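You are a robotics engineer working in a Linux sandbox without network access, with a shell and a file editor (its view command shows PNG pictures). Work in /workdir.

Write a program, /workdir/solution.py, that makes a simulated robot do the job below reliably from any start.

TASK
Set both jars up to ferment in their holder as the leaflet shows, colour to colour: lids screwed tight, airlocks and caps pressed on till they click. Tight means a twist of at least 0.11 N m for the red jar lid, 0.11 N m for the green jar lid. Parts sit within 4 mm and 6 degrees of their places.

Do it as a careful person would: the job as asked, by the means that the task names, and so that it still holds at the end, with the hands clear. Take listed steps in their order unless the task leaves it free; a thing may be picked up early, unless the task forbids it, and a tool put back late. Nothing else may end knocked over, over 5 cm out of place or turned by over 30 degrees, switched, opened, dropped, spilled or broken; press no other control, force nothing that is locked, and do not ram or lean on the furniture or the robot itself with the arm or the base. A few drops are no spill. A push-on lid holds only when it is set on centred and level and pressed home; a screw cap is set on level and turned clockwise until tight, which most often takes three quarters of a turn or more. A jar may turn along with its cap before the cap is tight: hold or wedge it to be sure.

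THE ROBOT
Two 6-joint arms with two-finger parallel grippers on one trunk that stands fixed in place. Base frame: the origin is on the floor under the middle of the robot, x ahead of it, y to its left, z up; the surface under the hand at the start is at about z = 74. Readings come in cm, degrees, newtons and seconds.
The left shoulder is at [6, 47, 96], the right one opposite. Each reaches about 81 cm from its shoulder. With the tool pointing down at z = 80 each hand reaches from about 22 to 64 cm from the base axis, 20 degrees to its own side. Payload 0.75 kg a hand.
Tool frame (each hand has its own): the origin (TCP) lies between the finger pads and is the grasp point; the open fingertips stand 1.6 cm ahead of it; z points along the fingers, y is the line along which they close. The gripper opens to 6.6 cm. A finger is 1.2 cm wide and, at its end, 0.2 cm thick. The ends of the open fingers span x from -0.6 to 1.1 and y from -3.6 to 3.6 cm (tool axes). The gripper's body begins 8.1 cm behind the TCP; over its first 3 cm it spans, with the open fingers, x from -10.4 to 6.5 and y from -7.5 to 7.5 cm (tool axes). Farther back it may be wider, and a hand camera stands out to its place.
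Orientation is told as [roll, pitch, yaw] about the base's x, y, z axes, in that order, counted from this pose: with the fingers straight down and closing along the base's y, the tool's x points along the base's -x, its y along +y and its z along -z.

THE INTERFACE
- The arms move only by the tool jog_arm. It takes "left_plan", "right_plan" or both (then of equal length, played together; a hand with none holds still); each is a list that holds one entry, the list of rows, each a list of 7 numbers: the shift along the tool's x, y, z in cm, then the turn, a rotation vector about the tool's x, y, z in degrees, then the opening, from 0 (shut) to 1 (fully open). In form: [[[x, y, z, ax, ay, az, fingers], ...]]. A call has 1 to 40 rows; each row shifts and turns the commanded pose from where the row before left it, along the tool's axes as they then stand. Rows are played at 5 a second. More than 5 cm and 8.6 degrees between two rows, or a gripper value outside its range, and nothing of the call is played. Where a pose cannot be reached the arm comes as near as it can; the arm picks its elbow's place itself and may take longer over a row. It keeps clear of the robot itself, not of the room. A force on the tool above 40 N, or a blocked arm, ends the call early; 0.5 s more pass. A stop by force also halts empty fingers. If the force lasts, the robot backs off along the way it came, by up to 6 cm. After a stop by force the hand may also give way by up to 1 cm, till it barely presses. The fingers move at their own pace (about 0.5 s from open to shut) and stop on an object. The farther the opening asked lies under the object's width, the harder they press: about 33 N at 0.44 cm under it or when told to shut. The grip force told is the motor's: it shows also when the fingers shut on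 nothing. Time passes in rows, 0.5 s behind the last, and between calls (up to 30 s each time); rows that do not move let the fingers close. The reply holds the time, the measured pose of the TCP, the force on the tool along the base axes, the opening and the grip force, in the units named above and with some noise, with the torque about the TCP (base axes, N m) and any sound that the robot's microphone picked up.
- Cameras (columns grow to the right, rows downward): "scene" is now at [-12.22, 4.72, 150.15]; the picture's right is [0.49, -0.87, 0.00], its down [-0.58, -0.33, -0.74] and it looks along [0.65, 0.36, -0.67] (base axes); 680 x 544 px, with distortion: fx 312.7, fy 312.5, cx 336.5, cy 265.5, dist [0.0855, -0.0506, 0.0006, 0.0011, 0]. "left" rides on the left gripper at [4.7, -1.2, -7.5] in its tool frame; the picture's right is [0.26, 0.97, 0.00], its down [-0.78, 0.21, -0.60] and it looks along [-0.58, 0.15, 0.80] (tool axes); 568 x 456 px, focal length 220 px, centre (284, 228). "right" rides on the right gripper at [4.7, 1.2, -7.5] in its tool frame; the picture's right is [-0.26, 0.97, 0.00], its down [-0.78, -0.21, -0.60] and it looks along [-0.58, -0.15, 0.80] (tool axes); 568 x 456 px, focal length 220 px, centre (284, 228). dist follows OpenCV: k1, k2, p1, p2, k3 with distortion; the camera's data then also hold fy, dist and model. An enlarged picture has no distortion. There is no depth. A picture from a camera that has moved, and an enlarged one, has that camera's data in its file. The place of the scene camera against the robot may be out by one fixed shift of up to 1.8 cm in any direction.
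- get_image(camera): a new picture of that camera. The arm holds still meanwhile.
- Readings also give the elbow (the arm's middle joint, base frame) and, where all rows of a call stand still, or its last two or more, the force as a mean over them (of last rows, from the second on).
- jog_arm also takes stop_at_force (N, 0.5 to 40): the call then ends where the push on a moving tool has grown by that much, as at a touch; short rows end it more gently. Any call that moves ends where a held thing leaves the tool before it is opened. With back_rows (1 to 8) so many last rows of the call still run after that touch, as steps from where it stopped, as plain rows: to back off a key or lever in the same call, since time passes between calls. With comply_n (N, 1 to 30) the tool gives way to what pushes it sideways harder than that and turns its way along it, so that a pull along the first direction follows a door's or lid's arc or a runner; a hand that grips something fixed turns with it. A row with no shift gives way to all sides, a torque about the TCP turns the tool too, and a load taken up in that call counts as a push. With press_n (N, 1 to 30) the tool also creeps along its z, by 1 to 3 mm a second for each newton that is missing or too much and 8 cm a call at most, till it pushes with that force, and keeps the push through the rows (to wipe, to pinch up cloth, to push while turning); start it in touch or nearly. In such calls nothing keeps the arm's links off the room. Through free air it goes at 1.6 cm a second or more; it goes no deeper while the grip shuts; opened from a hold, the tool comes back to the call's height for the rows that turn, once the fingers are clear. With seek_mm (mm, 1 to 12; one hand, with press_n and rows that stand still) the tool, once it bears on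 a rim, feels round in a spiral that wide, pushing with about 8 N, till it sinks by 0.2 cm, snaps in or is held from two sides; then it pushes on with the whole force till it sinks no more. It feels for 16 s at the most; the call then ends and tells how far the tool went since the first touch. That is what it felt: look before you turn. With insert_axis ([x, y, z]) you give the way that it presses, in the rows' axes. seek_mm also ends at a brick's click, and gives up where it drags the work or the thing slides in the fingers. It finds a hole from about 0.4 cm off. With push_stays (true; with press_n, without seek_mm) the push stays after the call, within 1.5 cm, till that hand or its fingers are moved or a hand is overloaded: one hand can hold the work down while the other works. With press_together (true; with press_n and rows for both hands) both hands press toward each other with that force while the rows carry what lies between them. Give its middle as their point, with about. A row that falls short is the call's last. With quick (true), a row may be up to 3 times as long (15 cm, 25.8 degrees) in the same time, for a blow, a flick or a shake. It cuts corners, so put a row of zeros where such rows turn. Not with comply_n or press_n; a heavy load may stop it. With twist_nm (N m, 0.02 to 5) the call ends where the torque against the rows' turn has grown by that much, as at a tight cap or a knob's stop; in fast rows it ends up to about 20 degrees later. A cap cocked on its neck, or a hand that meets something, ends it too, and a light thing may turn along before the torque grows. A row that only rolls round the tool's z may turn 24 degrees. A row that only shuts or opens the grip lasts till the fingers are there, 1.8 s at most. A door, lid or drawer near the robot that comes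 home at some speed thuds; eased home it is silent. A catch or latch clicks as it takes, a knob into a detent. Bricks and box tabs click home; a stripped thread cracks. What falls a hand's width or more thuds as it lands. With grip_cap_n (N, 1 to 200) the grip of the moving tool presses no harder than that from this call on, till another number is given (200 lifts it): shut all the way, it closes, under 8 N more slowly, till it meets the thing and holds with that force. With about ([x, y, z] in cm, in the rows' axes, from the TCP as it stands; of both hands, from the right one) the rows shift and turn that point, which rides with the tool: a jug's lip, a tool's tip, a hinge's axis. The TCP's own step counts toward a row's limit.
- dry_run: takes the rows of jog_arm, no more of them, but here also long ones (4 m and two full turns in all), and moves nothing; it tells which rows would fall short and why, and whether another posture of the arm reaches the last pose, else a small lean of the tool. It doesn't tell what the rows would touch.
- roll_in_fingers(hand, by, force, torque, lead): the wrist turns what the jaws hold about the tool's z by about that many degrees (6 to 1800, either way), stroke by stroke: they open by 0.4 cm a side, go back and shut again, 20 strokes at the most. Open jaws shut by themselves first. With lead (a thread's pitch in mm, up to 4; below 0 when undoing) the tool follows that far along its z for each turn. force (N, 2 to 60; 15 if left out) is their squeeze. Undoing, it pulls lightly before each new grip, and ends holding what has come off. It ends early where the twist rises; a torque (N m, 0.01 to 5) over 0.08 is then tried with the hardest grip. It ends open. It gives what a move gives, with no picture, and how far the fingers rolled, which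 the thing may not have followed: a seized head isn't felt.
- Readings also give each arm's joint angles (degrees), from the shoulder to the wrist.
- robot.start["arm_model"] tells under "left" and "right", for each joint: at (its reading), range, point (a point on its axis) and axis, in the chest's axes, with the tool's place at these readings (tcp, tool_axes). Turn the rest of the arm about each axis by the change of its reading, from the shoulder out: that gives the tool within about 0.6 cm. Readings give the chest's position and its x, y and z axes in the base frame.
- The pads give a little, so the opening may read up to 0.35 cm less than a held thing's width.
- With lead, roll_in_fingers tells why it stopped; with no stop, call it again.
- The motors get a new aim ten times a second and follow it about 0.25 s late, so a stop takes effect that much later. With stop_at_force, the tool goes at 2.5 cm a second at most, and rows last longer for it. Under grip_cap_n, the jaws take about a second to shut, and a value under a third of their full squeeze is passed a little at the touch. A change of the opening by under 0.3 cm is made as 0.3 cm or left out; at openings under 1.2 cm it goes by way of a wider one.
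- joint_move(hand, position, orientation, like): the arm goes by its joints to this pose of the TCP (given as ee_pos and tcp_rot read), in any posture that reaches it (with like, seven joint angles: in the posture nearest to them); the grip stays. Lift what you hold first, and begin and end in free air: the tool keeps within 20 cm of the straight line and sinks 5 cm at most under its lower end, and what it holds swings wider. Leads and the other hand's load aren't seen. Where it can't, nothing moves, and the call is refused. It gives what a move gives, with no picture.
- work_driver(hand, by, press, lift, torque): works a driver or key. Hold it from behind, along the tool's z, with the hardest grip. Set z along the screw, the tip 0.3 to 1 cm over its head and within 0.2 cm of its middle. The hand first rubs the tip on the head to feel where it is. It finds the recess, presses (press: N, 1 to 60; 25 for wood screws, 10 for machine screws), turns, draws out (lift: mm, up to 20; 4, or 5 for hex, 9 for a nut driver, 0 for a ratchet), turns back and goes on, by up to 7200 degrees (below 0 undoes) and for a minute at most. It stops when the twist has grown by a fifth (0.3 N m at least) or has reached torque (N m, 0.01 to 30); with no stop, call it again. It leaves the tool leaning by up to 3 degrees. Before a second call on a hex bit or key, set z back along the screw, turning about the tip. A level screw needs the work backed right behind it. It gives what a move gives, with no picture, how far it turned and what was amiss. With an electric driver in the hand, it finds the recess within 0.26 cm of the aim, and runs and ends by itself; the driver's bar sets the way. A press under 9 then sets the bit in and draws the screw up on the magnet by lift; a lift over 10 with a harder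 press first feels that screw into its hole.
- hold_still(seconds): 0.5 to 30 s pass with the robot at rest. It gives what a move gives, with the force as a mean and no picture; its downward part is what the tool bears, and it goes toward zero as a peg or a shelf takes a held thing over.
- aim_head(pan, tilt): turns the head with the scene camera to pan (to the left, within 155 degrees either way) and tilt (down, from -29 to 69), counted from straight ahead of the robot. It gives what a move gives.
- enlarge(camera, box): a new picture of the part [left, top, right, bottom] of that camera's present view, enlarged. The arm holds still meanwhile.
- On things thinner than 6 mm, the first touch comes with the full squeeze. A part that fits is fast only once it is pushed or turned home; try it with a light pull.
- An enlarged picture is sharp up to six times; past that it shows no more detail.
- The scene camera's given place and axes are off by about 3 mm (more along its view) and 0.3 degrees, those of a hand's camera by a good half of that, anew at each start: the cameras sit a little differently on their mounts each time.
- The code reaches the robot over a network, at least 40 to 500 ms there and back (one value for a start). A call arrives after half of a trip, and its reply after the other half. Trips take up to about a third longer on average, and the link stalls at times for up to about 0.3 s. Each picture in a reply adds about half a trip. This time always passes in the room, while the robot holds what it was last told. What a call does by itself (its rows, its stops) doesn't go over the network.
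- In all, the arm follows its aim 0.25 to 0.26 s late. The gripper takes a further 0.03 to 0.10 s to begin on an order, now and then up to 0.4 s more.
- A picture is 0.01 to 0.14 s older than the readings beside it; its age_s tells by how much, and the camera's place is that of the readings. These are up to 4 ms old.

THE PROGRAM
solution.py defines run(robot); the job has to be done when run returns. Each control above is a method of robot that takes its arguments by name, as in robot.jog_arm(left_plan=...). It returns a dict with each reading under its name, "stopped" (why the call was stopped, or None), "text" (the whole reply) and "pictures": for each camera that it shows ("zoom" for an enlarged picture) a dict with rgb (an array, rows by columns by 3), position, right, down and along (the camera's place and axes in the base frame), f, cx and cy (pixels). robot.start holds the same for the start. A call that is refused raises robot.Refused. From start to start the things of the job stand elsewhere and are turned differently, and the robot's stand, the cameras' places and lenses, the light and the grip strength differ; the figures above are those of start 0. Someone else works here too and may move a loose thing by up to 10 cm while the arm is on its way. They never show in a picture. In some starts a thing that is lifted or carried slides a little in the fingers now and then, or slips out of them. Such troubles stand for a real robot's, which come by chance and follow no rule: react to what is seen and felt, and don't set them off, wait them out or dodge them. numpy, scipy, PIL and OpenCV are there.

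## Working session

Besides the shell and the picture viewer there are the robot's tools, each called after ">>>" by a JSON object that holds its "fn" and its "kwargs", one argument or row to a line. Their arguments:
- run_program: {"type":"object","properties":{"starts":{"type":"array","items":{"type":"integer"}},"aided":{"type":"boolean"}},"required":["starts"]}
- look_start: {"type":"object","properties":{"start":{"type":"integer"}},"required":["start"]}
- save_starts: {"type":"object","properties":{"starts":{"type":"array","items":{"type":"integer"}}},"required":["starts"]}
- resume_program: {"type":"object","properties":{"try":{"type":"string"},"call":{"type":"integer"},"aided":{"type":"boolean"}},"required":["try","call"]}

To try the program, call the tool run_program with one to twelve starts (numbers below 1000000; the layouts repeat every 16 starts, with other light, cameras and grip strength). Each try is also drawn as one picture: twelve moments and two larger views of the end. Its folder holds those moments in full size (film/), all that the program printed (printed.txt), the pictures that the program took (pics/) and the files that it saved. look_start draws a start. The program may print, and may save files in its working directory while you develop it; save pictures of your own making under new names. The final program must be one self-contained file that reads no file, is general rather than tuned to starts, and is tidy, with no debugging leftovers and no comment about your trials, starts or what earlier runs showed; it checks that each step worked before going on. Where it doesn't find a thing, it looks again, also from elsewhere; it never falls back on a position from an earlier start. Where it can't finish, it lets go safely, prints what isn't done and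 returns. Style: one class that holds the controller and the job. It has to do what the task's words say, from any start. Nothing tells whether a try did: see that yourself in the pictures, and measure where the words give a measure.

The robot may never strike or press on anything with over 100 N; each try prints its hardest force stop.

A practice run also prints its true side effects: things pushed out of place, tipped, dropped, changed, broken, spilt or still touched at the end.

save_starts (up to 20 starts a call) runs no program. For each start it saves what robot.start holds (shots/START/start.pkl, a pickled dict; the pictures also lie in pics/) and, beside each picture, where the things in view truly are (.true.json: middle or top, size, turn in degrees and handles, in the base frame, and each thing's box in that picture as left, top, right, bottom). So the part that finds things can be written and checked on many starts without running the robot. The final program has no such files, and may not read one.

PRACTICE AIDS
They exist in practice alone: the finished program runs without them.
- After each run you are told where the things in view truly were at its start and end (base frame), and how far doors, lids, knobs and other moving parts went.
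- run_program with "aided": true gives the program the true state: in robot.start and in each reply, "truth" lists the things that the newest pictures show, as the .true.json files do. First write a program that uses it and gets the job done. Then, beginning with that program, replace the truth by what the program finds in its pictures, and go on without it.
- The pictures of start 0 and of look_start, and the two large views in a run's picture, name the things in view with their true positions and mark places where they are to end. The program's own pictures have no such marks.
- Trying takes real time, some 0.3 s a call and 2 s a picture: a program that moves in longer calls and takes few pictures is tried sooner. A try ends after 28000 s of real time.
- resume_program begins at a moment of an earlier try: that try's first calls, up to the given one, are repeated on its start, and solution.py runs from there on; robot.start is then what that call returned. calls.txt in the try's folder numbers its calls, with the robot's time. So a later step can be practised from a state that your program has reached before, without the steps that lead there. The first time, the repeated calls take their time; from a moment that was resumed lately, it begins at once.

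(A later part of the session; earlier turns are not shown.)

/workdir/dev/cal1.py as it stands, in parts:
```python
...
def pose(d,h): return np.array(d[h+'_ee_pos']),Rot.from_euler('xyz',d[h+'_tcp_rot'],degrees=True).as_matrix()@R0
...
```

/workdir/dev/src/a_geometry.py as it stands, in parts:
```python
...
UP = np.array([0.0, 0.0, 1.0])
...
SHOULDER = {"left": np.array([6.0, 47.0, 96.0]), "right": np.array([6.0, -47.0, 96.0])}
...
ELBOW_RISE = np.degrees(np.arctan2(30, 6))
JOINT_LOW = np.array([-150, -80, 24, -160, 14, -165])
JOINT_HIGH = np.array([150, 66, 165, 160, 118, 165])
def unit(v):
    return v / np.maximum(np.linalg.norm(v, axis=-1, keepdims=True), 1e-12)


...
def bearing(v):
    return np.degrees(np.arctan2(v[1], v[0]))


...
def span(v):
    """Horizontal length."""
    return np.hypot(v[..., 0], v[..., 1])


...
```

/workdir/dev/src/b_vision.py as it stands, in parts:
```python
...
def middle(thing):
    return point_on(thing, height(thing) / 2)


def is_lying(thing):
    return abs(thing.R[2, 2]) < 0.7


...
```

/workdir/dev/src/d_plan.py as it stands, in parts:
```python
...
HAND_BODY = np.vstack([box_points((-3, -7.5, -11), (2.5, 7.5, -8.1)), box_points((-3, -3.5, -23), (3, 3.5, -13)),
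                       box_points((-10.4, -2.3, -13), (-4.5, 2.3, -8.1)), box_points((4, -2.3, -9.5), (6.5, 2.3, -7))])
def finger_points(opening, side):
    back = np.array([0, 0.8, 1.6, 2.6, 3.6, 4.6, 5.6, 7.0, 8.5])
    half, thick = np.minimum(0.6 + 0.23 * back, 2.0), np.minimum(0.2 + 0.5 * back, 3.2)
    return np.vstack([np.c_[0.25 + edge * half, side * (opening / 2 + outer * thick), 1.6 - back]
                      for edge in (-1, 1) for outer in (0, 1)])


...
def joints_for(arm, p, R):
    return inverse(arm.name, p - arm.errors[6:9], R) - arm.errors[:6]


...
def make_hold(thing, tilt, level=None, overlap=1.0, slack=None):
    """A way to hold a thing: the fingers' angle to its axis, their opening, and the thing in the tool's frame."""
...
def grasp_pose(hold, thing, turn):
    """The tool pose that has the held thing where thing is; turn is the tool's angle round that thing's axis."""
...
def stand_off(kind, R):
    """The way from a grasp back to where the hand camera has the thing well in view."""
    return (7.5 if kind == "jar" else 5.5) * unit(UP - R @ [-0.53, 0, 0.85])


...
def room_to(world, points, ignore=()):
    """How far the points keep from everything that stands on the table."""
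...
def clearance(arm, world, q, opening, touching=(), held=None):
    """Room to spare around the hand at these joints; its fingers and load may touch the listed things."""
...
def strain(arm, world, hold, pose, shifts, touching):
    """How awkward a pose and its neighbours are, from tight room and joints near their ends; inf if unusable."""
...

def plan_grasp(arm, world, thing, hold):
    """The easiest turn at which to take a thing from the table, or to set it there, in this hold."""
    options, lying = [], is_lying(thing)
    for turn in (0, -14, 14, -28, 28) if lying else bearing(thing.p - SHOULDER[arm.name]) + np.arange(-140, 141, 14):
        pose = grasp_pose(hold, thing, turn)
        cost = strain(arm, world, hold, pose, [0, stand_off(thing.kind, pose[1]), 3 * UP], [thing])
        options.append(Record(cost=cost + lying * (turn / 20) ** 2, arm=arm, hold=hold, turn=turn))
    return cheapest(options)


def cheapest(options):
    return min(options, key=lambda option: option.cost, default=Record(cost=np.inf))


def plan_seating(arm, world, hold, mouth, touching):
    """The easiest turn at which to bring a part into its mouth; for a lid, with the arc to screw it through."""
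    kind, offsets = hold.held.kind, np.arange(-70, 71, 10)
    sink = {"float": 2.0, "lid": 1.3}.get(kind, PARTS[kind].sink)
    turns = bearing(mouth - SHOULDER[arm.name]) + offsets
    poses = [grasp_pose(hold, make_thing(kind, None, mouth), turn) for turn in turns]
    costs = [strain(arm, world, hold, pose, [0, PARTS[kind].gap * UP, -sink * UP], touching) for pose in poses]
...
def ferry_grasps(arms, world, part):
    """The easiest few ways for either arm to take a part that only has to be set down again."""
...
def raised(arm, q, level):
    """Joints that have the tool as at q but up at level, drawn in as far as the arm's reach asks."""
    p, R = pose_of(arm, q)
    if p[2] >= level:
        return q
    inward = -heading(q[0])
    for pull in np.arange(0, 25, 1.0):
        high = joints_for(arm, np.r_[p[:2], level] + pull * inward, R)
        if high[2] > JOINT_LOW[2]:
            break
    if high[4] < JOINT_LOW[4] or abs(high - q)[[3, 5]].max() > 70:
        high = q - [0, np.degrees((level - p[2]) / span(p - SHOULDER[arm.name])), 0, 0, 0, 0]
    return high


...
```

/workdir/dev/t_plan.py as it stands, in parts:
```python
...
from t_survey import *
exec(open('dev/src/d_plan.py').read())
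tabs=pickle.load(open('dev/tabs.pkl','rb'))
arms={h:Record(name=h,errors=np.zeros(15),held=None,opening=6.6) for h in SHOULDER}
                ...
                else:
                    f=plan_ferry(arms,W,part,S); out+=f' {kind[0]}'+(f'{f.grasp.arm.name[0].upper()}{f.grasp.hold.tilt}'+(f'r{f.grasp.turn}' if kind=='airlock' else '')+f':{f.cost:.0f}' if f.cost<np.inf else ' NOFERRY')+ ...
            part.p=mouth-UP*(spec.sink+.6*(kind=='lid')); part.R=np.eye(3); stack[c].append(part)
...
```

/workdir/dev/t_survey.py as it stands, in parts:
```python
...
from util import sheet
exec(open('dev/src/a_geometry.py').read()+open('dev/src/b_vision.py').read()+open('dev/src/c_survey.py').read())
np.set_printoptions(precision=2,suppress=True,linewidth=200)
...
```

```bash
cd /workdir; cat > /tmp/v.py <<'EOF'
import sys; sys.path.insert(0,'dev'); sys.argv=['','[]']
from t_plan import *
for i,kind,col in ((5,'airlock','green'),(9,'airlock','red'),(12,'cap','green')):
    T=tabs[i]; W=Record(things=[T.holder]+[t for t in T.things if t.kind not in('jar','weight','lid')],leaflets=T.leaflets,clutter=T.clutter)
    part=[t for t in W.things if t.kind==kind and t.colour==col][0]
    print(i,middle(part),bearing(part.R[:,2]),[(t.kind,middle(t)) for t in W.things if span(middle(t)-middle(part))<13 and t is not part],[(l.foot,l.half) for l in T.leaflets])
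    print([(g.arm.name,g.hold.tilt,g.turn,round(g.cost)) for g in ferry_grasps(arms,W,part)])
    o=[]
    for arm in arms.values():
      for tilt in ([s*t for s in(1,-1) for t in (42,55,70,90,110,125,138)] if kind=='airlock' else (25,35,42,48)):
        for turn in ((-45,-28,-14,0,14,28,45) if kind=='airlock' else bearing(part.p-SHOULDER[arm.name])+np.arange(-42,43,14)):
          for level in ((3,4,5.8) if kind=='airlock' else [None]):
            h=make_hold(part,tilt,level,.45,1.); pose=grasp_pose(h,part,turn)
            Q=[joints_for(arm,pose[0]+s,pose[1]) for s in (0,stand_off(kind,pose[1]),3*UP)]; m=min(map(joint_margin,Q))
            if m<-6: continue
            p,R=pose; tips=np.vstack([finger_points(h.opening,-1),finger_points(h.opening,1)])@R.T+p; body=HAND_BODY@R.T+p
            c=min(clearance(arm,W,q,h.opening,[part]) for q in Q)
            o.append((c,f"{arm.name[0]}{tilt} r{turn:.0f} l{level} m{m:.0f} c{c:.1f} tips{room_to(W,tips,[part]):.1f} z{tips[:,2].min()-74:.2f} body{room_to(W,body):.1f} z{body[:,2].min()-74:.1f}"))
    for x in sorted(o)[::-1][:7]: print('  ',x[1])
EOF
python /tmp/v.py
```

```text
5 [57.26 -7.77 75.66] 79.55782075348388 [('float', array([56.34,  1.15, 75.59])), ('rack', array([52.76, -8.8 , 75.  ]))] [(array([62.16, 67.06, 74.  ]), np.float64(4.317043251381175)), (array([63.58, 10.94, 74.  ]), np.float64(21.332141323439032))]
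[]
   r138 r14 l5.8 m-4 c-0.3 tips-0.0 z0.39 body1.1 z1.9
   r138 r14 l4 m-1 c-0.5 tips-0.2 z0.39 body2.3 z1.9
   r-110 r0 l4 m-3 c-0.5 tips-0.3 z1.03 body5.6 z6.7
   r110 r0 l4 m-5 c-0.5 tips-0.3 z1.03 body5.2 z7.2
   r125 r0 l5.8 m1 c-0.5 tips-0.3 z0.95 body2.8 z4.8
   r-125 r0 l5.8 m2 c-0.5 tips-0.3 z0.95 body3.3 z3.1
   r138 r0 l5.8 m4 c-0.5 tips-0.3 z0.91 body0.5 z2.5
9 [62.95 -3.92 75.66] 155.7571300676125 [] [(array([73.04, -3.22, 74.  ]), np.float64(21.27797994773117)), (array([71.31, 62.76, 74.  ]), np.float64(9.487712518872215))]
[]
   r-70 r-28 l4 m-5 c1.0 tips3.2 z0.06 body5.1 z5.1
   r70 r-28 l4 m-5 c1.0 tips3.2 z0.06 body4.4 z4.8
   r-70 r-28 l5.8 m-2 c1.0 tips4.1 z0.06 body4.3 z5.1
   r70 r-28 l5.8 m-1 c1.0 tips4.1 z0.06 body3.8 z4.8
   l-42 r14 l5.8 m-4 c0.5 tips2.5 z0.39 body1.2 z1.9
   r-55 r-28 l3 m-5 c0.5 tips3.3 z-0.02 body3.9 z3.3
   r55 r-28 l3 m-6 c0.5 tips3.3 z-0.02 body3.3 z1.9
12 [56.93  3.53 74.65] -0.6908660747274279 [] [(array([62.84, 65.88, 74.  ]), np.float64(5.454183914594957)), (array([63.39, 17.07, 74.  ]), np.float64(21.213393381652228))]
[('left', 25, np.float64(-26.483645762157522), 4), ('left', 35, np.float64(-26.483645762157522), 5), ('left', 42, np.float64(-82.48364576215752), 21)]
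   l25 r-12 lNone m-3 c0.6 tips0.9 z0.14 body2.5 z5.5
   l25 r-26 lNone m0 c0.5 tips0.7 z0.14 body2.5 z5.5
   l35 r2 lNone m-2 c0.3 tips0.8 z0.16 body1.0 z4.0
   l35 r-82 lNone m-2 c0.1 tips0.3 z0.16 body3.5 z4.0
   l35 r-26 lNone m7 c0.1 tips0.3 z0.16 body1.0 z4.0
   l35 r-12 lNone m4 c0.1 tips0.3 z0.16 body1.0 z4.0
   l25 r-68 lNone m-3 c-0.2 tips0.1 z0.14 body2.7 z5.5
```

```bash
cd /workdir; python - <<'EOF'
s=open('dev/src/d_plan.py').read()
a=s.index('def plan_grasp'); b=s.index('def cheapest')
s=s[:a]+'''def plan_grasp(arm, world, thing, hold):
    """The easiest way to take a thing from the table, or to set it there, in this hold.

    A lying thing rolls to the middle as the fingers shut, so they may come down a little aside.
    """
    if is_lying(thing):
        choices = sorted(((turn / 20) ** 2 + 8 * aside ** 2, turn, aside)
                         for turn in (0, -14, 14, -28, 28, -38, 38) for aside in (0, -0.3, 0.3, -0.6, 0.6))
    else:
        choices = [(0.0, bearing(thing.p - SHOULDER[arm.name]) + offset, 0.0) for offset in range(-140, 141, 14)]
    best = Record(cost=np.inf, hold=hold)
    for cost, turn, aside in choices:
        if cost < best.cost:
            p, R = grasp_pose(hold, thing, turn)
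            cost += strain(arm, world, hold, (p + aside * R[:, 1], R), [0, stand_off(thing.kind, R), 3 * UP], [thing])
            best = cheapest([best, Record(cost=cost, arm=arm, hold=hold, turn=turn, aside=aside)])
    return best


'''+s[b:]
s=s.replace('''* unit(UP - R @ [-0.53, 0, 0.85])''','''* R @ unit(unit(R[2] * [1, 0, 1]) - [-0.53, 0, 0.85])''')
s=s.replace("JOINT_LOW","JOINT_LOW")
open('dev/src/d_plan.py','w').write(s)
s=open('dev/src/a_geometry.py').read()
s=s.replace("[-150, -80, 24,","[-150, -80, 22,")
open('dev/src/a_geometry.py','w').write(s)
s=open('dev/t_plan.py').read()
s=s.replace("f'r{f.grasp.turn}'","f'r{f.grasp.turn}s{f.grasp.aside}'")
open('dev/t_plan.py','w').write(s)
EOF
(python dev/t_plan.py '[0,5,7]' > /tmp/p1.txt & python dev/t_plan.py '[8,9,10]' > /tmp/p2.txt; wait); cat /tmp/p1.txt /tmp/p2.txt
```

```text
0 D[40, 50]  j25:0 j25:1 w25:1 w25:1 l25:3a100 l25:2a100 a60:3 aR-70r-14s-0.6:8 f25:0 f25:0 c25:0 c25:1 22s
5 D[39, 47]  j25:0 j25:1 w25:1 w25:1 l25:3a100 l25:3a100 aR125r0s-0.3:20 a55:5 f30:1 f25:1 c30:1 c25:0 17s
7 D[59, 51]  j25:0 j25:0 w25:1 w25:0 l25:3a100 l25:3a100 a60:4 aR-55r14s0:6 fR12:0 f30:0 c30:0 c25:0 16s
8 D[62, 54]  j25:0 j25:0 w25:1 w25:1 l25:3a100 l25:3a100 aR-55r-28s0:6 aR-90r0s0:3 fR12:0 fR12:0 c25:0 c25:0 27s
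9 D[57, 66]  j25:0 j25:0 w25:0 w25:0 l30:4a80 l25:2a100 aR-90r0s0:2 aR-70r-38s0.3:9 fR12:0 f35:2 cR12:1 c45:6 21s
10 D[50, 57]  j25:0 j25:1 w25:1 w25:1 l25:3a100 l25:2a100 aR70r0s0:3 aR110r0s0:3 f30:0 f25:0 cR35:2 c30:2 41s
```

```bash
cd /workdir && ls dev dev/src && wc -l dev/src/*.py
```

```text
dev:
cal1.py
cal2.py
cal3.pkl
cal3.py
cal4.py
cal5.py
e1.py
e10.py
e2.py
e3.py
e4.py
e5.py
e6.py
e7.py
e8.py
e9.py
fit0.py
lib0.py
lib1.py
lib2.py
m1.py
mk.sh
mos.py
p2.py
sh.py
src
stiff.py
t_plan.py
t_survey.py
tabs.pkl
util.py

dev/src:
a_geometry.py
b_vision.py
c_survey.py
d_plan.py
   93 dev/src/a_geometry.py
  306 dev/src/b_vision.py
  139 dev/src/c_survey.py
  279 dev/src/d_plan.py
  817 total
```

```bash
cd /workdir && cat dev/src/a_geometry.py dev/src/b_vision.py
```

```text
"""Sets two jars up to ferment: jars, weights, lids, airlocks, floats and caps, in that order.

The head camera maps the table. Each arm is calibrated against that map with its hand camera,
which then guides every grasp and every fit. Lengths are in cm, angles in degrees.
"""
from types import SimpleNamespace as Record

import cv2
import numpy as np
from scipy.optimize import least_squares
from scipy.spatial.transform import Rotation

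# ---------------------------------------------------------------- geometry and kinematics

UP = np.array([0.0, 0.0, 1.0])
TABLE = 74.0
TOOL_DOWN = np.diag([-1.0, 1.0, -1.0])
SHOULDER = {"left": np.array([6.0, 47.0, 96.0]), "right": np.array([6.0, -47.0, 96.0])}
UPPER_ARM, FOREARM, HAND = np.hypot(30, 6), 30.0, 20.0
ELBOW_RISE = np.degrees(np.arctan2(30, 6))
JOINT_LOW = np.array([-150, -80, 22, -160, 14, -165])
JOINT_HIGH = np.array([150, 66, 165, 160, 118, 165])


def unit(v):
    return v / np.maximum(np.linalg.norm(v, axis=-1, keepdims=True), 1e-12)


def rotation(*vector):
    return cv2.Rodrigues(np.radians(np.array(vector, float)))[0]


def rotvec(R):
    return np.degrees(Rotation.from_matrix(R).as_rotvec())


def bearing(v):
    return np.degrees(np.arctan2(v[1], v[0]))


def heading(angle):
    return np.array([np.cos(np.radians(angle)), np.sin(np.radians(angle)), 0.0])


def span(v):
    """Horizontal length."""
    return np.hypot(v[..., 0], v[..., 1])


def swing(a, b):
    """The smallest rotation that takes the unit vector a to b."""
    axis = np.cross(a, b)
    return rotation(*unit(axis) * np.degrees(np.arctan2(np.linalg.norm(axis), a @ b)))


def tool_axes(azimuth, tilt):
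    """Fingers down, then raised by tilt towards azimuth; they close along a level line."""
    return rotation(0, 0, azimuth) @ rotation(0, -tilt, 0) @ TOOL_DOWN


def forward(hand, q):
    """Tool place, tool axes and Jacobian (per degree) for the six joint angles."""
    shoulder, waist = SHOULDER[hand], rotation(0, 0, q[0])
    elbow = shoulder + UPPER_ARM * (waist @ rotation(0, q[1] - ELBOW_RISE, 0))[:, 0]
    forearm = waist @ rotation(0, q[1] + q[2] - 90, 0)
    wrist = elbow + FOREARM * forearm[:, 0]
    bent = forearm @ rotation(-q[3], 0, 0) @ rotation(0, q[4], 0)
    R = bent @ rotation(-q[5], 0, 0) @ rotation(0, -90, 0) @ TOOL_DOWN
    p = wrist + HAND * R[:, 2]
    axes = np.array([UP, waist[:, 1], waist[:, 1], -forearm[:, 0], bent[:, 1], -bent[:, 0]])
    levers = p - np.array([shoulder, shoulder, elbow, wrist, wrist, wrist])
    return p, R, np.vstack([np.radians(np.cross(axes, levers)).T, axes.T])


def inverse(hand, p, R):
    """Joint angles for a tool pose; beyond its reach the arm comes out straight."""
    wrist = p - HAND * R[:, 2] - SHOULDER[hand]
    cosine = (wrist @ wrist - UPPER_ARM ** 2 - FOREARM ** 2) / (2 * UPPER_ARM * FOREARM)
    bend = np.arccos(np.clip(cosine, -1, 1))
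    rise = np.degrees(np.arctan2(wrist[2], span(wrist))
                      + np.arctan2(FOREARM * np.sin(bend), UPPER_ARM + FOREARM * np.cos(bend)))
    bend = np.degrees(bend)
    forearm = rotation(0, 0, bearing(wrist)) @ rotation(0, bend - rise, 0)
    M = forearm.T @ R @ TOOL_DOWN @ rotation(0, 90, 0)
    turns = np.degrees([-np.arctan2(M[1, 0], -M[2, 0]), np.arccos(np.clip(M[0, 0], -1, 1)),
                        -np.arctan2(M[0, 1], M[0, 2])])
    return np.r_[bearing(wrist), ELBOW_RISE - rise, bend + 90 - ELBOW_RISE, turns]


def joint_margin(q):
    return min(np.min(q - JOINT_LOW), np.min(JOINT_HIGH - q))


# ---------------------------------------------------------------- the things and their looks

# Round things stand on their origin, with z as their axis. profile: (radius, height) of the outside;
# rings: sharp circular edges; paint: (radius, height, colour) samples, None being the thing's own colour.
SHAPES = {
    "jar": Record(profile=[(2.93, 0.4), (2.93, 9.0), (2.58, 10.3), (2.58, 11.52)],
                  rings=[(2.58, 11.52), (2.22, 11.52), (2.85, 0.1)],
                  paint=[(1.5, 7.4, None), (1.3, 6.4, None), (2.4, 11.52, "pale")]),
    "weight": Record(profile=[(2.05, 0), (2.05, 1.1), (0.7, 1.1), (0.7, 2.0), (0.8, 2.65), (0.6, 2.9)],
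                     rings=[(2.03, 0), (2.05, 1.1), (0.8, 2.65)], paint=[(1.7, 0.8, "pale"), (0.4, 2.2, "pale")]),
    "lid": Record(profile=[(2.92, 0), (2.92, 1.6), (2.83, 1.76), (1.09, 1.76), (1.09, 2.88)],
                  rings=[(2.91, 0.04), (2.83, 1.75), (1.09, 1.77), (1.09, 2.87), (0.51, 2.88)],
                  paint=[(2.5, 0.4, None), (2.4, 1.4, None), (0.7, 2.5, "dark")]),
    "airlock": Record(profile=[(0.36, 0), (0.5, 0.2), (0.5, 1.4), (0.9, 1.4), (1.66, 2.15), (1.66, 2.45),
                               (1.6, 2.45), (1.6, 6.8)],
                      rings=[(0.38, 0.03), (0.9, 1.4), (1.66, 2.15), (1.66, 2.45), (1.6, 6.8)],
                      paint=[(0.2, 0.6, None), (1.2, 2.6, None), (1.2, 4.4, None), (1.2, 6.2, None)]),
    "float": Record(profile=[(1.0, 0), (1.0, 3.18)], rings=[(1.0, 0.05), (1.0, 3.18)],
                    paint=[(0.4, 1.4, "pale"), (0.6, 3.1, "pale"), (0.3, 3.1, "pale")]),
    "cap": Record(profile=[(2.0, 0.1), (2.0, 1.3)], rings=[(2.0, 0.12), (2.0, 1.3)],
                  paint=[(1.6, 0.4, None), (1.4, 1.2, None)]),
}
# Wooden blocks: half length, half width, height; holes: distance from the middle and radius.
BLOCKS = {"holder": Record(size=(10.5, 5.0, 3.0), pitch=5.5, bore=3.05),
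          "rack": Record(size=(6.0, 2.5, 2.0), pitch=3.5, bore=0.55)}
LEAFLET = Record(lean=27.0, height=26.5, depth=19.5)
COLOURS = ["red", "green", "beet", "bean", "pale", "dark", "wood"]
FILLING = {"red": "beet", "green": "bean"}
SLOPES = 8


def make_thing(kind, colour, p, R=np.eye(3)):
    return Record(kind=kind, colour=colour, p=np.array(p, float), R=R)


def moved(thing, shift, turn=np.eye(3), pivot=0.0):
    return make_thing(thing.kind, thing.colour, turn @ (thing.p - pivot) + pivot + shift, turn @ thing.R)


def height(thing):
    return BLOCKS[thing.kind].size[2] if thing.kind in BLOCKS else SHAPES[thing.kind].profile[-1][1]


def radius(thing):
    return max(r for r, _ in SHAPES[thing.kind].profile)


def point_on(thing, level):
    return thing.p + level * thing.R[:, 2]


def middle(thing):
    return point_on(thing, height(thing) / 2)


def is_lying(thing):
    return abs(thing.R[2, 2]) < 0.7


def circle(r, z, count, x=0.0):
    """Points and tangents."""
    angle = (np.arange(count) + 0.5) * 2 * np.pi / count
    c, s = np.cos(angle), np.sin(angle)
    return np.c_[x + r * c, r * s, np.full(count, z)], np.c_[-s, c, np.zeros(count)]


def segment(a, b, step):
    """Points and tangents."""
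    a, b = np.array(a, float), np.array(b, float)
    count = max(2, int(np.linalg.norm(b - a) / step))
    return a + np.outer((np.arange(count) + 0.5) / count, b - a), np.tile(b - a, (count, 1))


def outline(thing, eye):
    """Points and tangents of the edges of a thing that show from eye."""
    eye = thing.R.T @ (eye - thing.p)
    if thing.kind in BLOCKS:
        block = BLOCKS[thing.kind]
        corners = np.array([(-1, -1, 1), (1, -1, 1), (1, 1, 1), (-1, 1, 1)]) * block.size
        parts = [segment(corners[i - 1], corners[i], 0.4) for i in range(4)]
        parts += [circle(block.bore, block.size[2], int(12 + 16 * block.bore), side * block.pitch) for side in (-1, 1)]
        points, tangents = map(np.vstack, zip(*parts))
    else:
        shape = SHAPES[thing.kind]
        parts = [circle(r, z, int(np.clip(32 * r, 16, 64))) for r, z in shape.rings]
        for (r0, z0), (r1, z1) in zip(shape.profile, shape.profile[1:]):
            cosine = (r0 + (r1 - r0) * (eye[2] - z0) / (z1 - z0)) / span(eye) if z1 - z0 > 0.6 else 1.0
            for side in (-1, 1) if abs(cosine) < 0.97 else ():
                out = heading(bearing(eye) + side * np.degrees(np.arccos(cosine)))
                parts.append(segment(r0 * out + z0 * UP, r1 * out + z1 * UP, 0.2))
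        points, tangents = map(np.vstack, zip(*parts))
        rays = points[:, None] + unit(eye - points)[:, None] * np.geomspace(0.1, 8, 16)[:, None]
        radii, levels = np.array(shape.profile).T
        seen = (span(rays) > np.interp(rays[..., 2], levels, radii, left=0, right=0) - 0.02).all(1)
        points, tangents = points[seen], tangents[seen]
    return points @ thing.R.T + thing.p, tangents @ thing.R.T


def paint(thing):
    """Points of a thing and the colour (index) that a picture should show at each."""
    if thing.kind in BLOCKS:
        block = BLOCKS[thing.kind]
        x, y, z = np.array(block.size) - [0.6, 0.6, 0]
        patches = [(segment((-x, y, z), (x, y, z), 2)[0], "wood"), (segment((0, -y, z), (0, y, z), 1)[0], "wood")]
        for side, colour in ((-1, "red"), (1, "green")):
            if thing.kind == "holder":
                patches.append((segment((2.7 * side, -4, z), (8.3 * side, -4, z), 0.4)[0], colour))
            else:
                patches.append((circle(0.15, z, 6, side * block.pitch)[0], "dark"))
    else:
        own = FILLING[thing.colour] if thing.kind == "jar" else thing.colour
        patches = [(circle(r, z, int(5 + 5 * r))[0], colour or own) for r, z, colour in SHAPES[thing.kind].paint]
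    points = np.vstack([points for points, _ in patches]) @ thing.R.T + thing.p
    return points, np.concatenate([np.full(len(points), COLOURS.index(colour)) for points, colour in patches])


# ---------------------------------------------------------------- pictures

def project(camera, points):
    local = (np.atleast_2d(points) - camera.eye) @ camera.axes.T
    return camera.f * local[:, :2] / np.maximum(local[:, 2:], 0.1) + camera.centre


def back_project(camera, pixels, level):
    rays = np.c_[(np.atleast_2d(pixels) - camera.centre) / camera.f, np.ones(len(pixels))] @ camera.axes
    return camera.eye + rays * (level - camera.eye[2]) / np.minimum(rays[:, 2:], -1e-3)


def pixel_motion(camera, points, pivot):
    """How the points' pixels follow a shift and a turn about pivot (points x 2 x 6)."""
    local = (points - camera.eye) @ camera.axes.T
    depth = np.maximum(local[:, 2, None, None], 0.1)
    shift = camera.f / depth * (camera.axes[:2] - local[:, :2, None] / depth * camera.axes[2])
    return np.concatenate([shift, np.radians(np.cross((points - pivot)[:, None], shift))], axis=2)


def camera_of(picture):
    return Record(eye=np.array(picture["position"], float), f=float(picture["f"]),
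                  axes=np.array([picture["right"], picture["down"], picture["along"]], float),
                  centre=np.array([picture["cx"], picture["cy"]]) - 0.5, size=np.array(picture["rgb"].shape[1::-1]))


def white_balance(rgb):
    """Gains that give the table's wood its usual colour and brightness."""
    hue, saturation, value = cv2.split(cv2.cvtColor(rgb.astype(np.float32), cv2.COLOR_RGB2HSV))
    wood = (hue > 14) & (hue < 45) & (saturation > 0.3) & (value > 50)
    if wood.mean() < 0.05:
        return np.ones(3, np.float32)
    return (np.array([153, 108, 72]) / np.median(rgb[wood], axis=0)).astype(np.float32)


def make_view(camera, rgb, gains):
    """A picture with its cues: one map for each slope of edge and for each colour."""
    view = Record(**vars(camera), rgb=rgb, blurred={})
    view.image = cv2.GaussianBlur(rgb * gains, (0, 0), 1.0)
    view.light = cv2.GaussianBlur(view.image, (0, 0), 6) + 20
    view.hidden = ~cv2.erode(rgb.any(2).astype(np.uint8), np.ones((5, 5))).astype(bool)
    dx, dy = (opponent(cv2.Sobel(view.image, -1, *order) / 4 / view.light) for order in ((1, 0), (0, 1)))
    xx, yy, xy = (dx * dx).sum(2), (dy * dy).sum(2), (dx * dy).sum(2)
    slope, strength = np.arctan2(2 * xy, xx - yy), np.minimum(np.sqrt(xx + yy) / 0.12, 1)
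    cues = [strength * np.clip(4 * np.cos(slope - np.float32(2 * np.pi * k / SLOPES)) - 2.6, 0, 1) for k in range(SLOPES)]
    hue, saturation, value = cv2.split(cv2.cvtColor(view.image, cv2.COLOR_RGB2HSV))
    hue, lit = (hue + 120) % 360 - 120, value > 15
    cues += [lit & (abs(hue) < 12) & (saturation > 0.45), lit & (abs(hue - 120) < 32) & (saturation > 0.25),
             lit & (abs(hue + 9) < 25) & (saturation > 0.15), lit & (abs(hue - 68) < 24) & (saturation > 0.15),
             (saturation < 0.27) & (value > 85), value < np.maximum(62, 0.5 * view.light.max(2)),
             (abs(hue - 30) < 15) & (saturation > 0.25)]
    view.cues = (np.dstack(cues) * 255).astype(np.uint8)
    return view


def opponent(rgb):
    return rgb @ np.array([[1 / 3, 1.5, 0], [1 / 3, -1.5, 1], [1 / 3, 0, -1]], np.float32)


def colour_map(view, colour):
    return view.cues[..., SLOPES + COLOURS.index(colour)] > 0


def silhouette(view, thing, margin):
    points = outline(thing, view.eye)[0]
    return hull_mask(view, np.vstack([points, points - height(thing) * UP]) if thing.kind in BLOCKS else points, margin)


def hull_mask(view, points, margin):
    hull = cv2.convexHull(np.clip(project(view, points), -5000, 5000).astype(np.int32))
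    mask = cv2.fillConvexPoly(np.zeros(view.hidden.shape, np.uint8), hull, 1)
    return cv2.polylines(mask, [hull], True, 1, 2 * margin + 1) > 0


def hide(view, mask):
    """Takes a region out of the evidence."""
    view.hidden = view.hidden | mask
    view.blurred = {}


def sample(view, blur, pixels, channels):
    """Cues (0 to 1) at the pixels; what is hidden or outside the picture counts as doubtful."""
    if blur not in view.blurred:
        cues = np.pad(np.where(view.hidden[..., None], 90, view.cues), ((1, 1), (1, 1), (0, 0)), constant_values=90)
        view.blurred[blur] = cv2.GaussianBlur(cues, (0, 0), blur)
    column, row = np.moveaxis(np.clip(pixels + 1.5, 0, view.size + 1).astype(int), -1, 0)
    return view.blurred[blur][row, column, channels] / 255


def in_frame(camera, points, margin):
    pixels = project(camera, points)
    inside = ((pixels >= margin) & (pixels < camera.size - margin)).all(1)
    return inside & ((points - camera.eye) @ camera.axes[2] > 1)


def shows(view, points):
    seen = in_frame(view, points, 4)
    column, row = project(view, points[seen]).astype(int).T
    seen[seen] = ~view.hidden[row, column]
    return seen


def edge_model(view, things, pivot):
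    """The things' visible edge points, with their pixels, normals and pixel motions."""
    points, tangents = map(np.vstack, zip(*[outline(thing, view.eye) for thing in things]))
    motion = pixel_motion(view, points, pivot)
    normals = unit(np.einsum("nij,nj->ni", motion[..., :3], tangents))[:, ::-1] * [1, -1]
    return points, project(view, points), normals, motion


def template(view, things, most):
    """Points of the things, the cue that each should meet, and its weight."""
    points, _, normals, _ = edge_model(view, things, things[0].p)
    spots, colours = map(np.concatenate, zip(*[paint(thing) for thing in things]))
    slopes = np.round(np.arctan2(normals[:, 1], normals[:, 0]) * SLOPES / np.pi).astype(int) % SLOPES
    edges = np.flatnonzero(in_frame(view, points, -20))
    edges = edges[::len(edges) // most + 1]
    weights = np.r_[np.full(len(edges), 0.6 / max(len(edges), 1)), np.full(len(spots), 0.4 / len(spots))]
    return np.vstack([points[edges], spots]), np.r_[slopes[edges], SLOPES + colours], weights


def search(view, things, freedom, pivot, tries):
    """The shift and turn about pivot, within about twice its freedom, that lays the things best on the cues."""
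    points, channels, weights = template(view, things, 250)
    pixels = project(view, points).astype(np.float32)
    motion = (pixel_motion(view, points, pivot) @ freedom).astype(np.float32)
    random, best, scatter = np.random.default_rng(0), np.zeros(6), np.eye(6)
    for count in (tries, tries // 3, tries // 3, tries // 3, tries // 3):
        guesses = np.vstack([best, random.standard_normal((count, 6)) @ np.linalg.cholesky(scatter).T + best])
        flow = (guesses.astype(np.float32) @ motion.reshape(-1, 6).T).reshape(len(guesses), -1, 2)
        wander = np.median(flow.std(0))
        blur = 6 if wander > 20 else 3 if wander > 7 else 1.5
        scores = sample(view, blur, pixels + flow, channels) @ weights - 0.003 * (guesses ** 2).sum(1)
        elite = guesses[np.argsort(-scores)[:16]]
        best = elite[0]
        scatter = (elite - best).T @ (elite - best) / len(elite) + np.eye(6) / 900
    return freedom @ best


def edge_offsets(view, pixels, normals, reach):
    """Distance along each normal to the likeliest edge nearby, and that edge's strength."""
    steps = np.arange(-2 * reach - 2, 2 * reach + 2.1, 0.5)

    def along(image, aside):
        at = (pixels + aside * normals[:, ::-1] * [1, -1])[:, None] + normals[:, None] * steps[:, None]
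        return cv2.remap(image, at.astype(np.float32), None, cv2.INTER_LINEAR, borderMode=cv2.BORDER_REPLICATE)

    colour = sum(along(view.image, aside) for aside in (-1.5, 0, 1.5)) / 3
    strength = np.linalg.norm(opponent((colour[:, 4:] - colour[:, :-4]) / along(view.light, 0)[:, 2:-2]), axis=2)
    before, here, after = strength[:, :-2], strength[:, 1:-1], strength[:, 2:]
    steps = steps[3:-3]
    merit = ((here >= before) & (here > after)) * np.minimum(here, 0.3) * np.exp(-0.5 * (steps / reach) ** 2)
    pick = np.arange(len(pixels)), merit.argmax(1)
    peak = 0.25 * (before - after)[pick] / np.minimum((before - 2 * here + after)[pick], -1e-6)
    return steps[pick[1]] + np.clip(peak, -0.5, 0.5), np.where(merit[pick] > 0, here[pick], 0)


def fit(view, things, spread, pivot, yaw=0.0, tries=1200):
    """Fits the things, as one body, to the picture's edges.

    spread says how far they may shift along and turn about (at pivot) the base axes turned by yaw. The result
    holds the moved things, that shift and turn, and a quality from 0 to 1: how much of their edges and colours
    the picture confirms.
    """
    freedom = np.kron(np.eye(2), rotation(0, 0, yaw)) * np.maximum(spread, 1e-3)
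    stiffness = np.linalg.inv(freedom @ freedom.T)
    change = search(view, things, freedom, pivot, tries) if tries else np.zeros(6)
    shift, turn = change[:3], rotation(*change[3:])
    result = Record(things=things, shift=shift, turn=turn, quality=0.0, thing=things[0])
    for reach in (5, 4, 3, 2, 2, 1.5):
        points, pixels, normals, motion = edge_model(view, [moved(t, shift, turn, pivot) for t in things], pivot + shift)
        seen = shows(view, points)
        if seen.sum() < 20:
            return result
        slope = np.einsum("ni,nij->nj", normals[seen], motion[seen])
        offset, strength = edge_offsets(view, pixels[seen], normals[seen], reach)
        step = np.zeros(6)
        for _ in range(6):
            weight = np.minimum(strength / 0.1, 1) / (1 + (3 * (offset - slope @ step) / reach) ** 2) / 4
            step = np.linalg.solve(slope.T * weight @ slope + stiffness,
                                   slope.T * weight @ offset - stiffness @ np.r_[shift, rotvec(turn)])
        shift, turn = shift + step[:3], rotation(*step[3:]) @ turn
    things = [moved(t, shift, turn, pivot) for t in things]
    spots, colours = map(np.concatenate, zip(*[paint(thing) for thing in things]))
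    met = (abs(offset - slope @ step) < 1.3) & (strength > 0.03)
    painted = sample(view, 1.5, project(view, spots), SLOPES + colours)[shows(view, spots)]
    quality = 0.6 * met.sum() / (len(met) + 0.15 * (~seen).sum()) + 0.4 * painted.sum() / (len(painted) + 1)
    return Record(things=things, shift=shift, turn=turn, quality=quality, thing=things[0])
```

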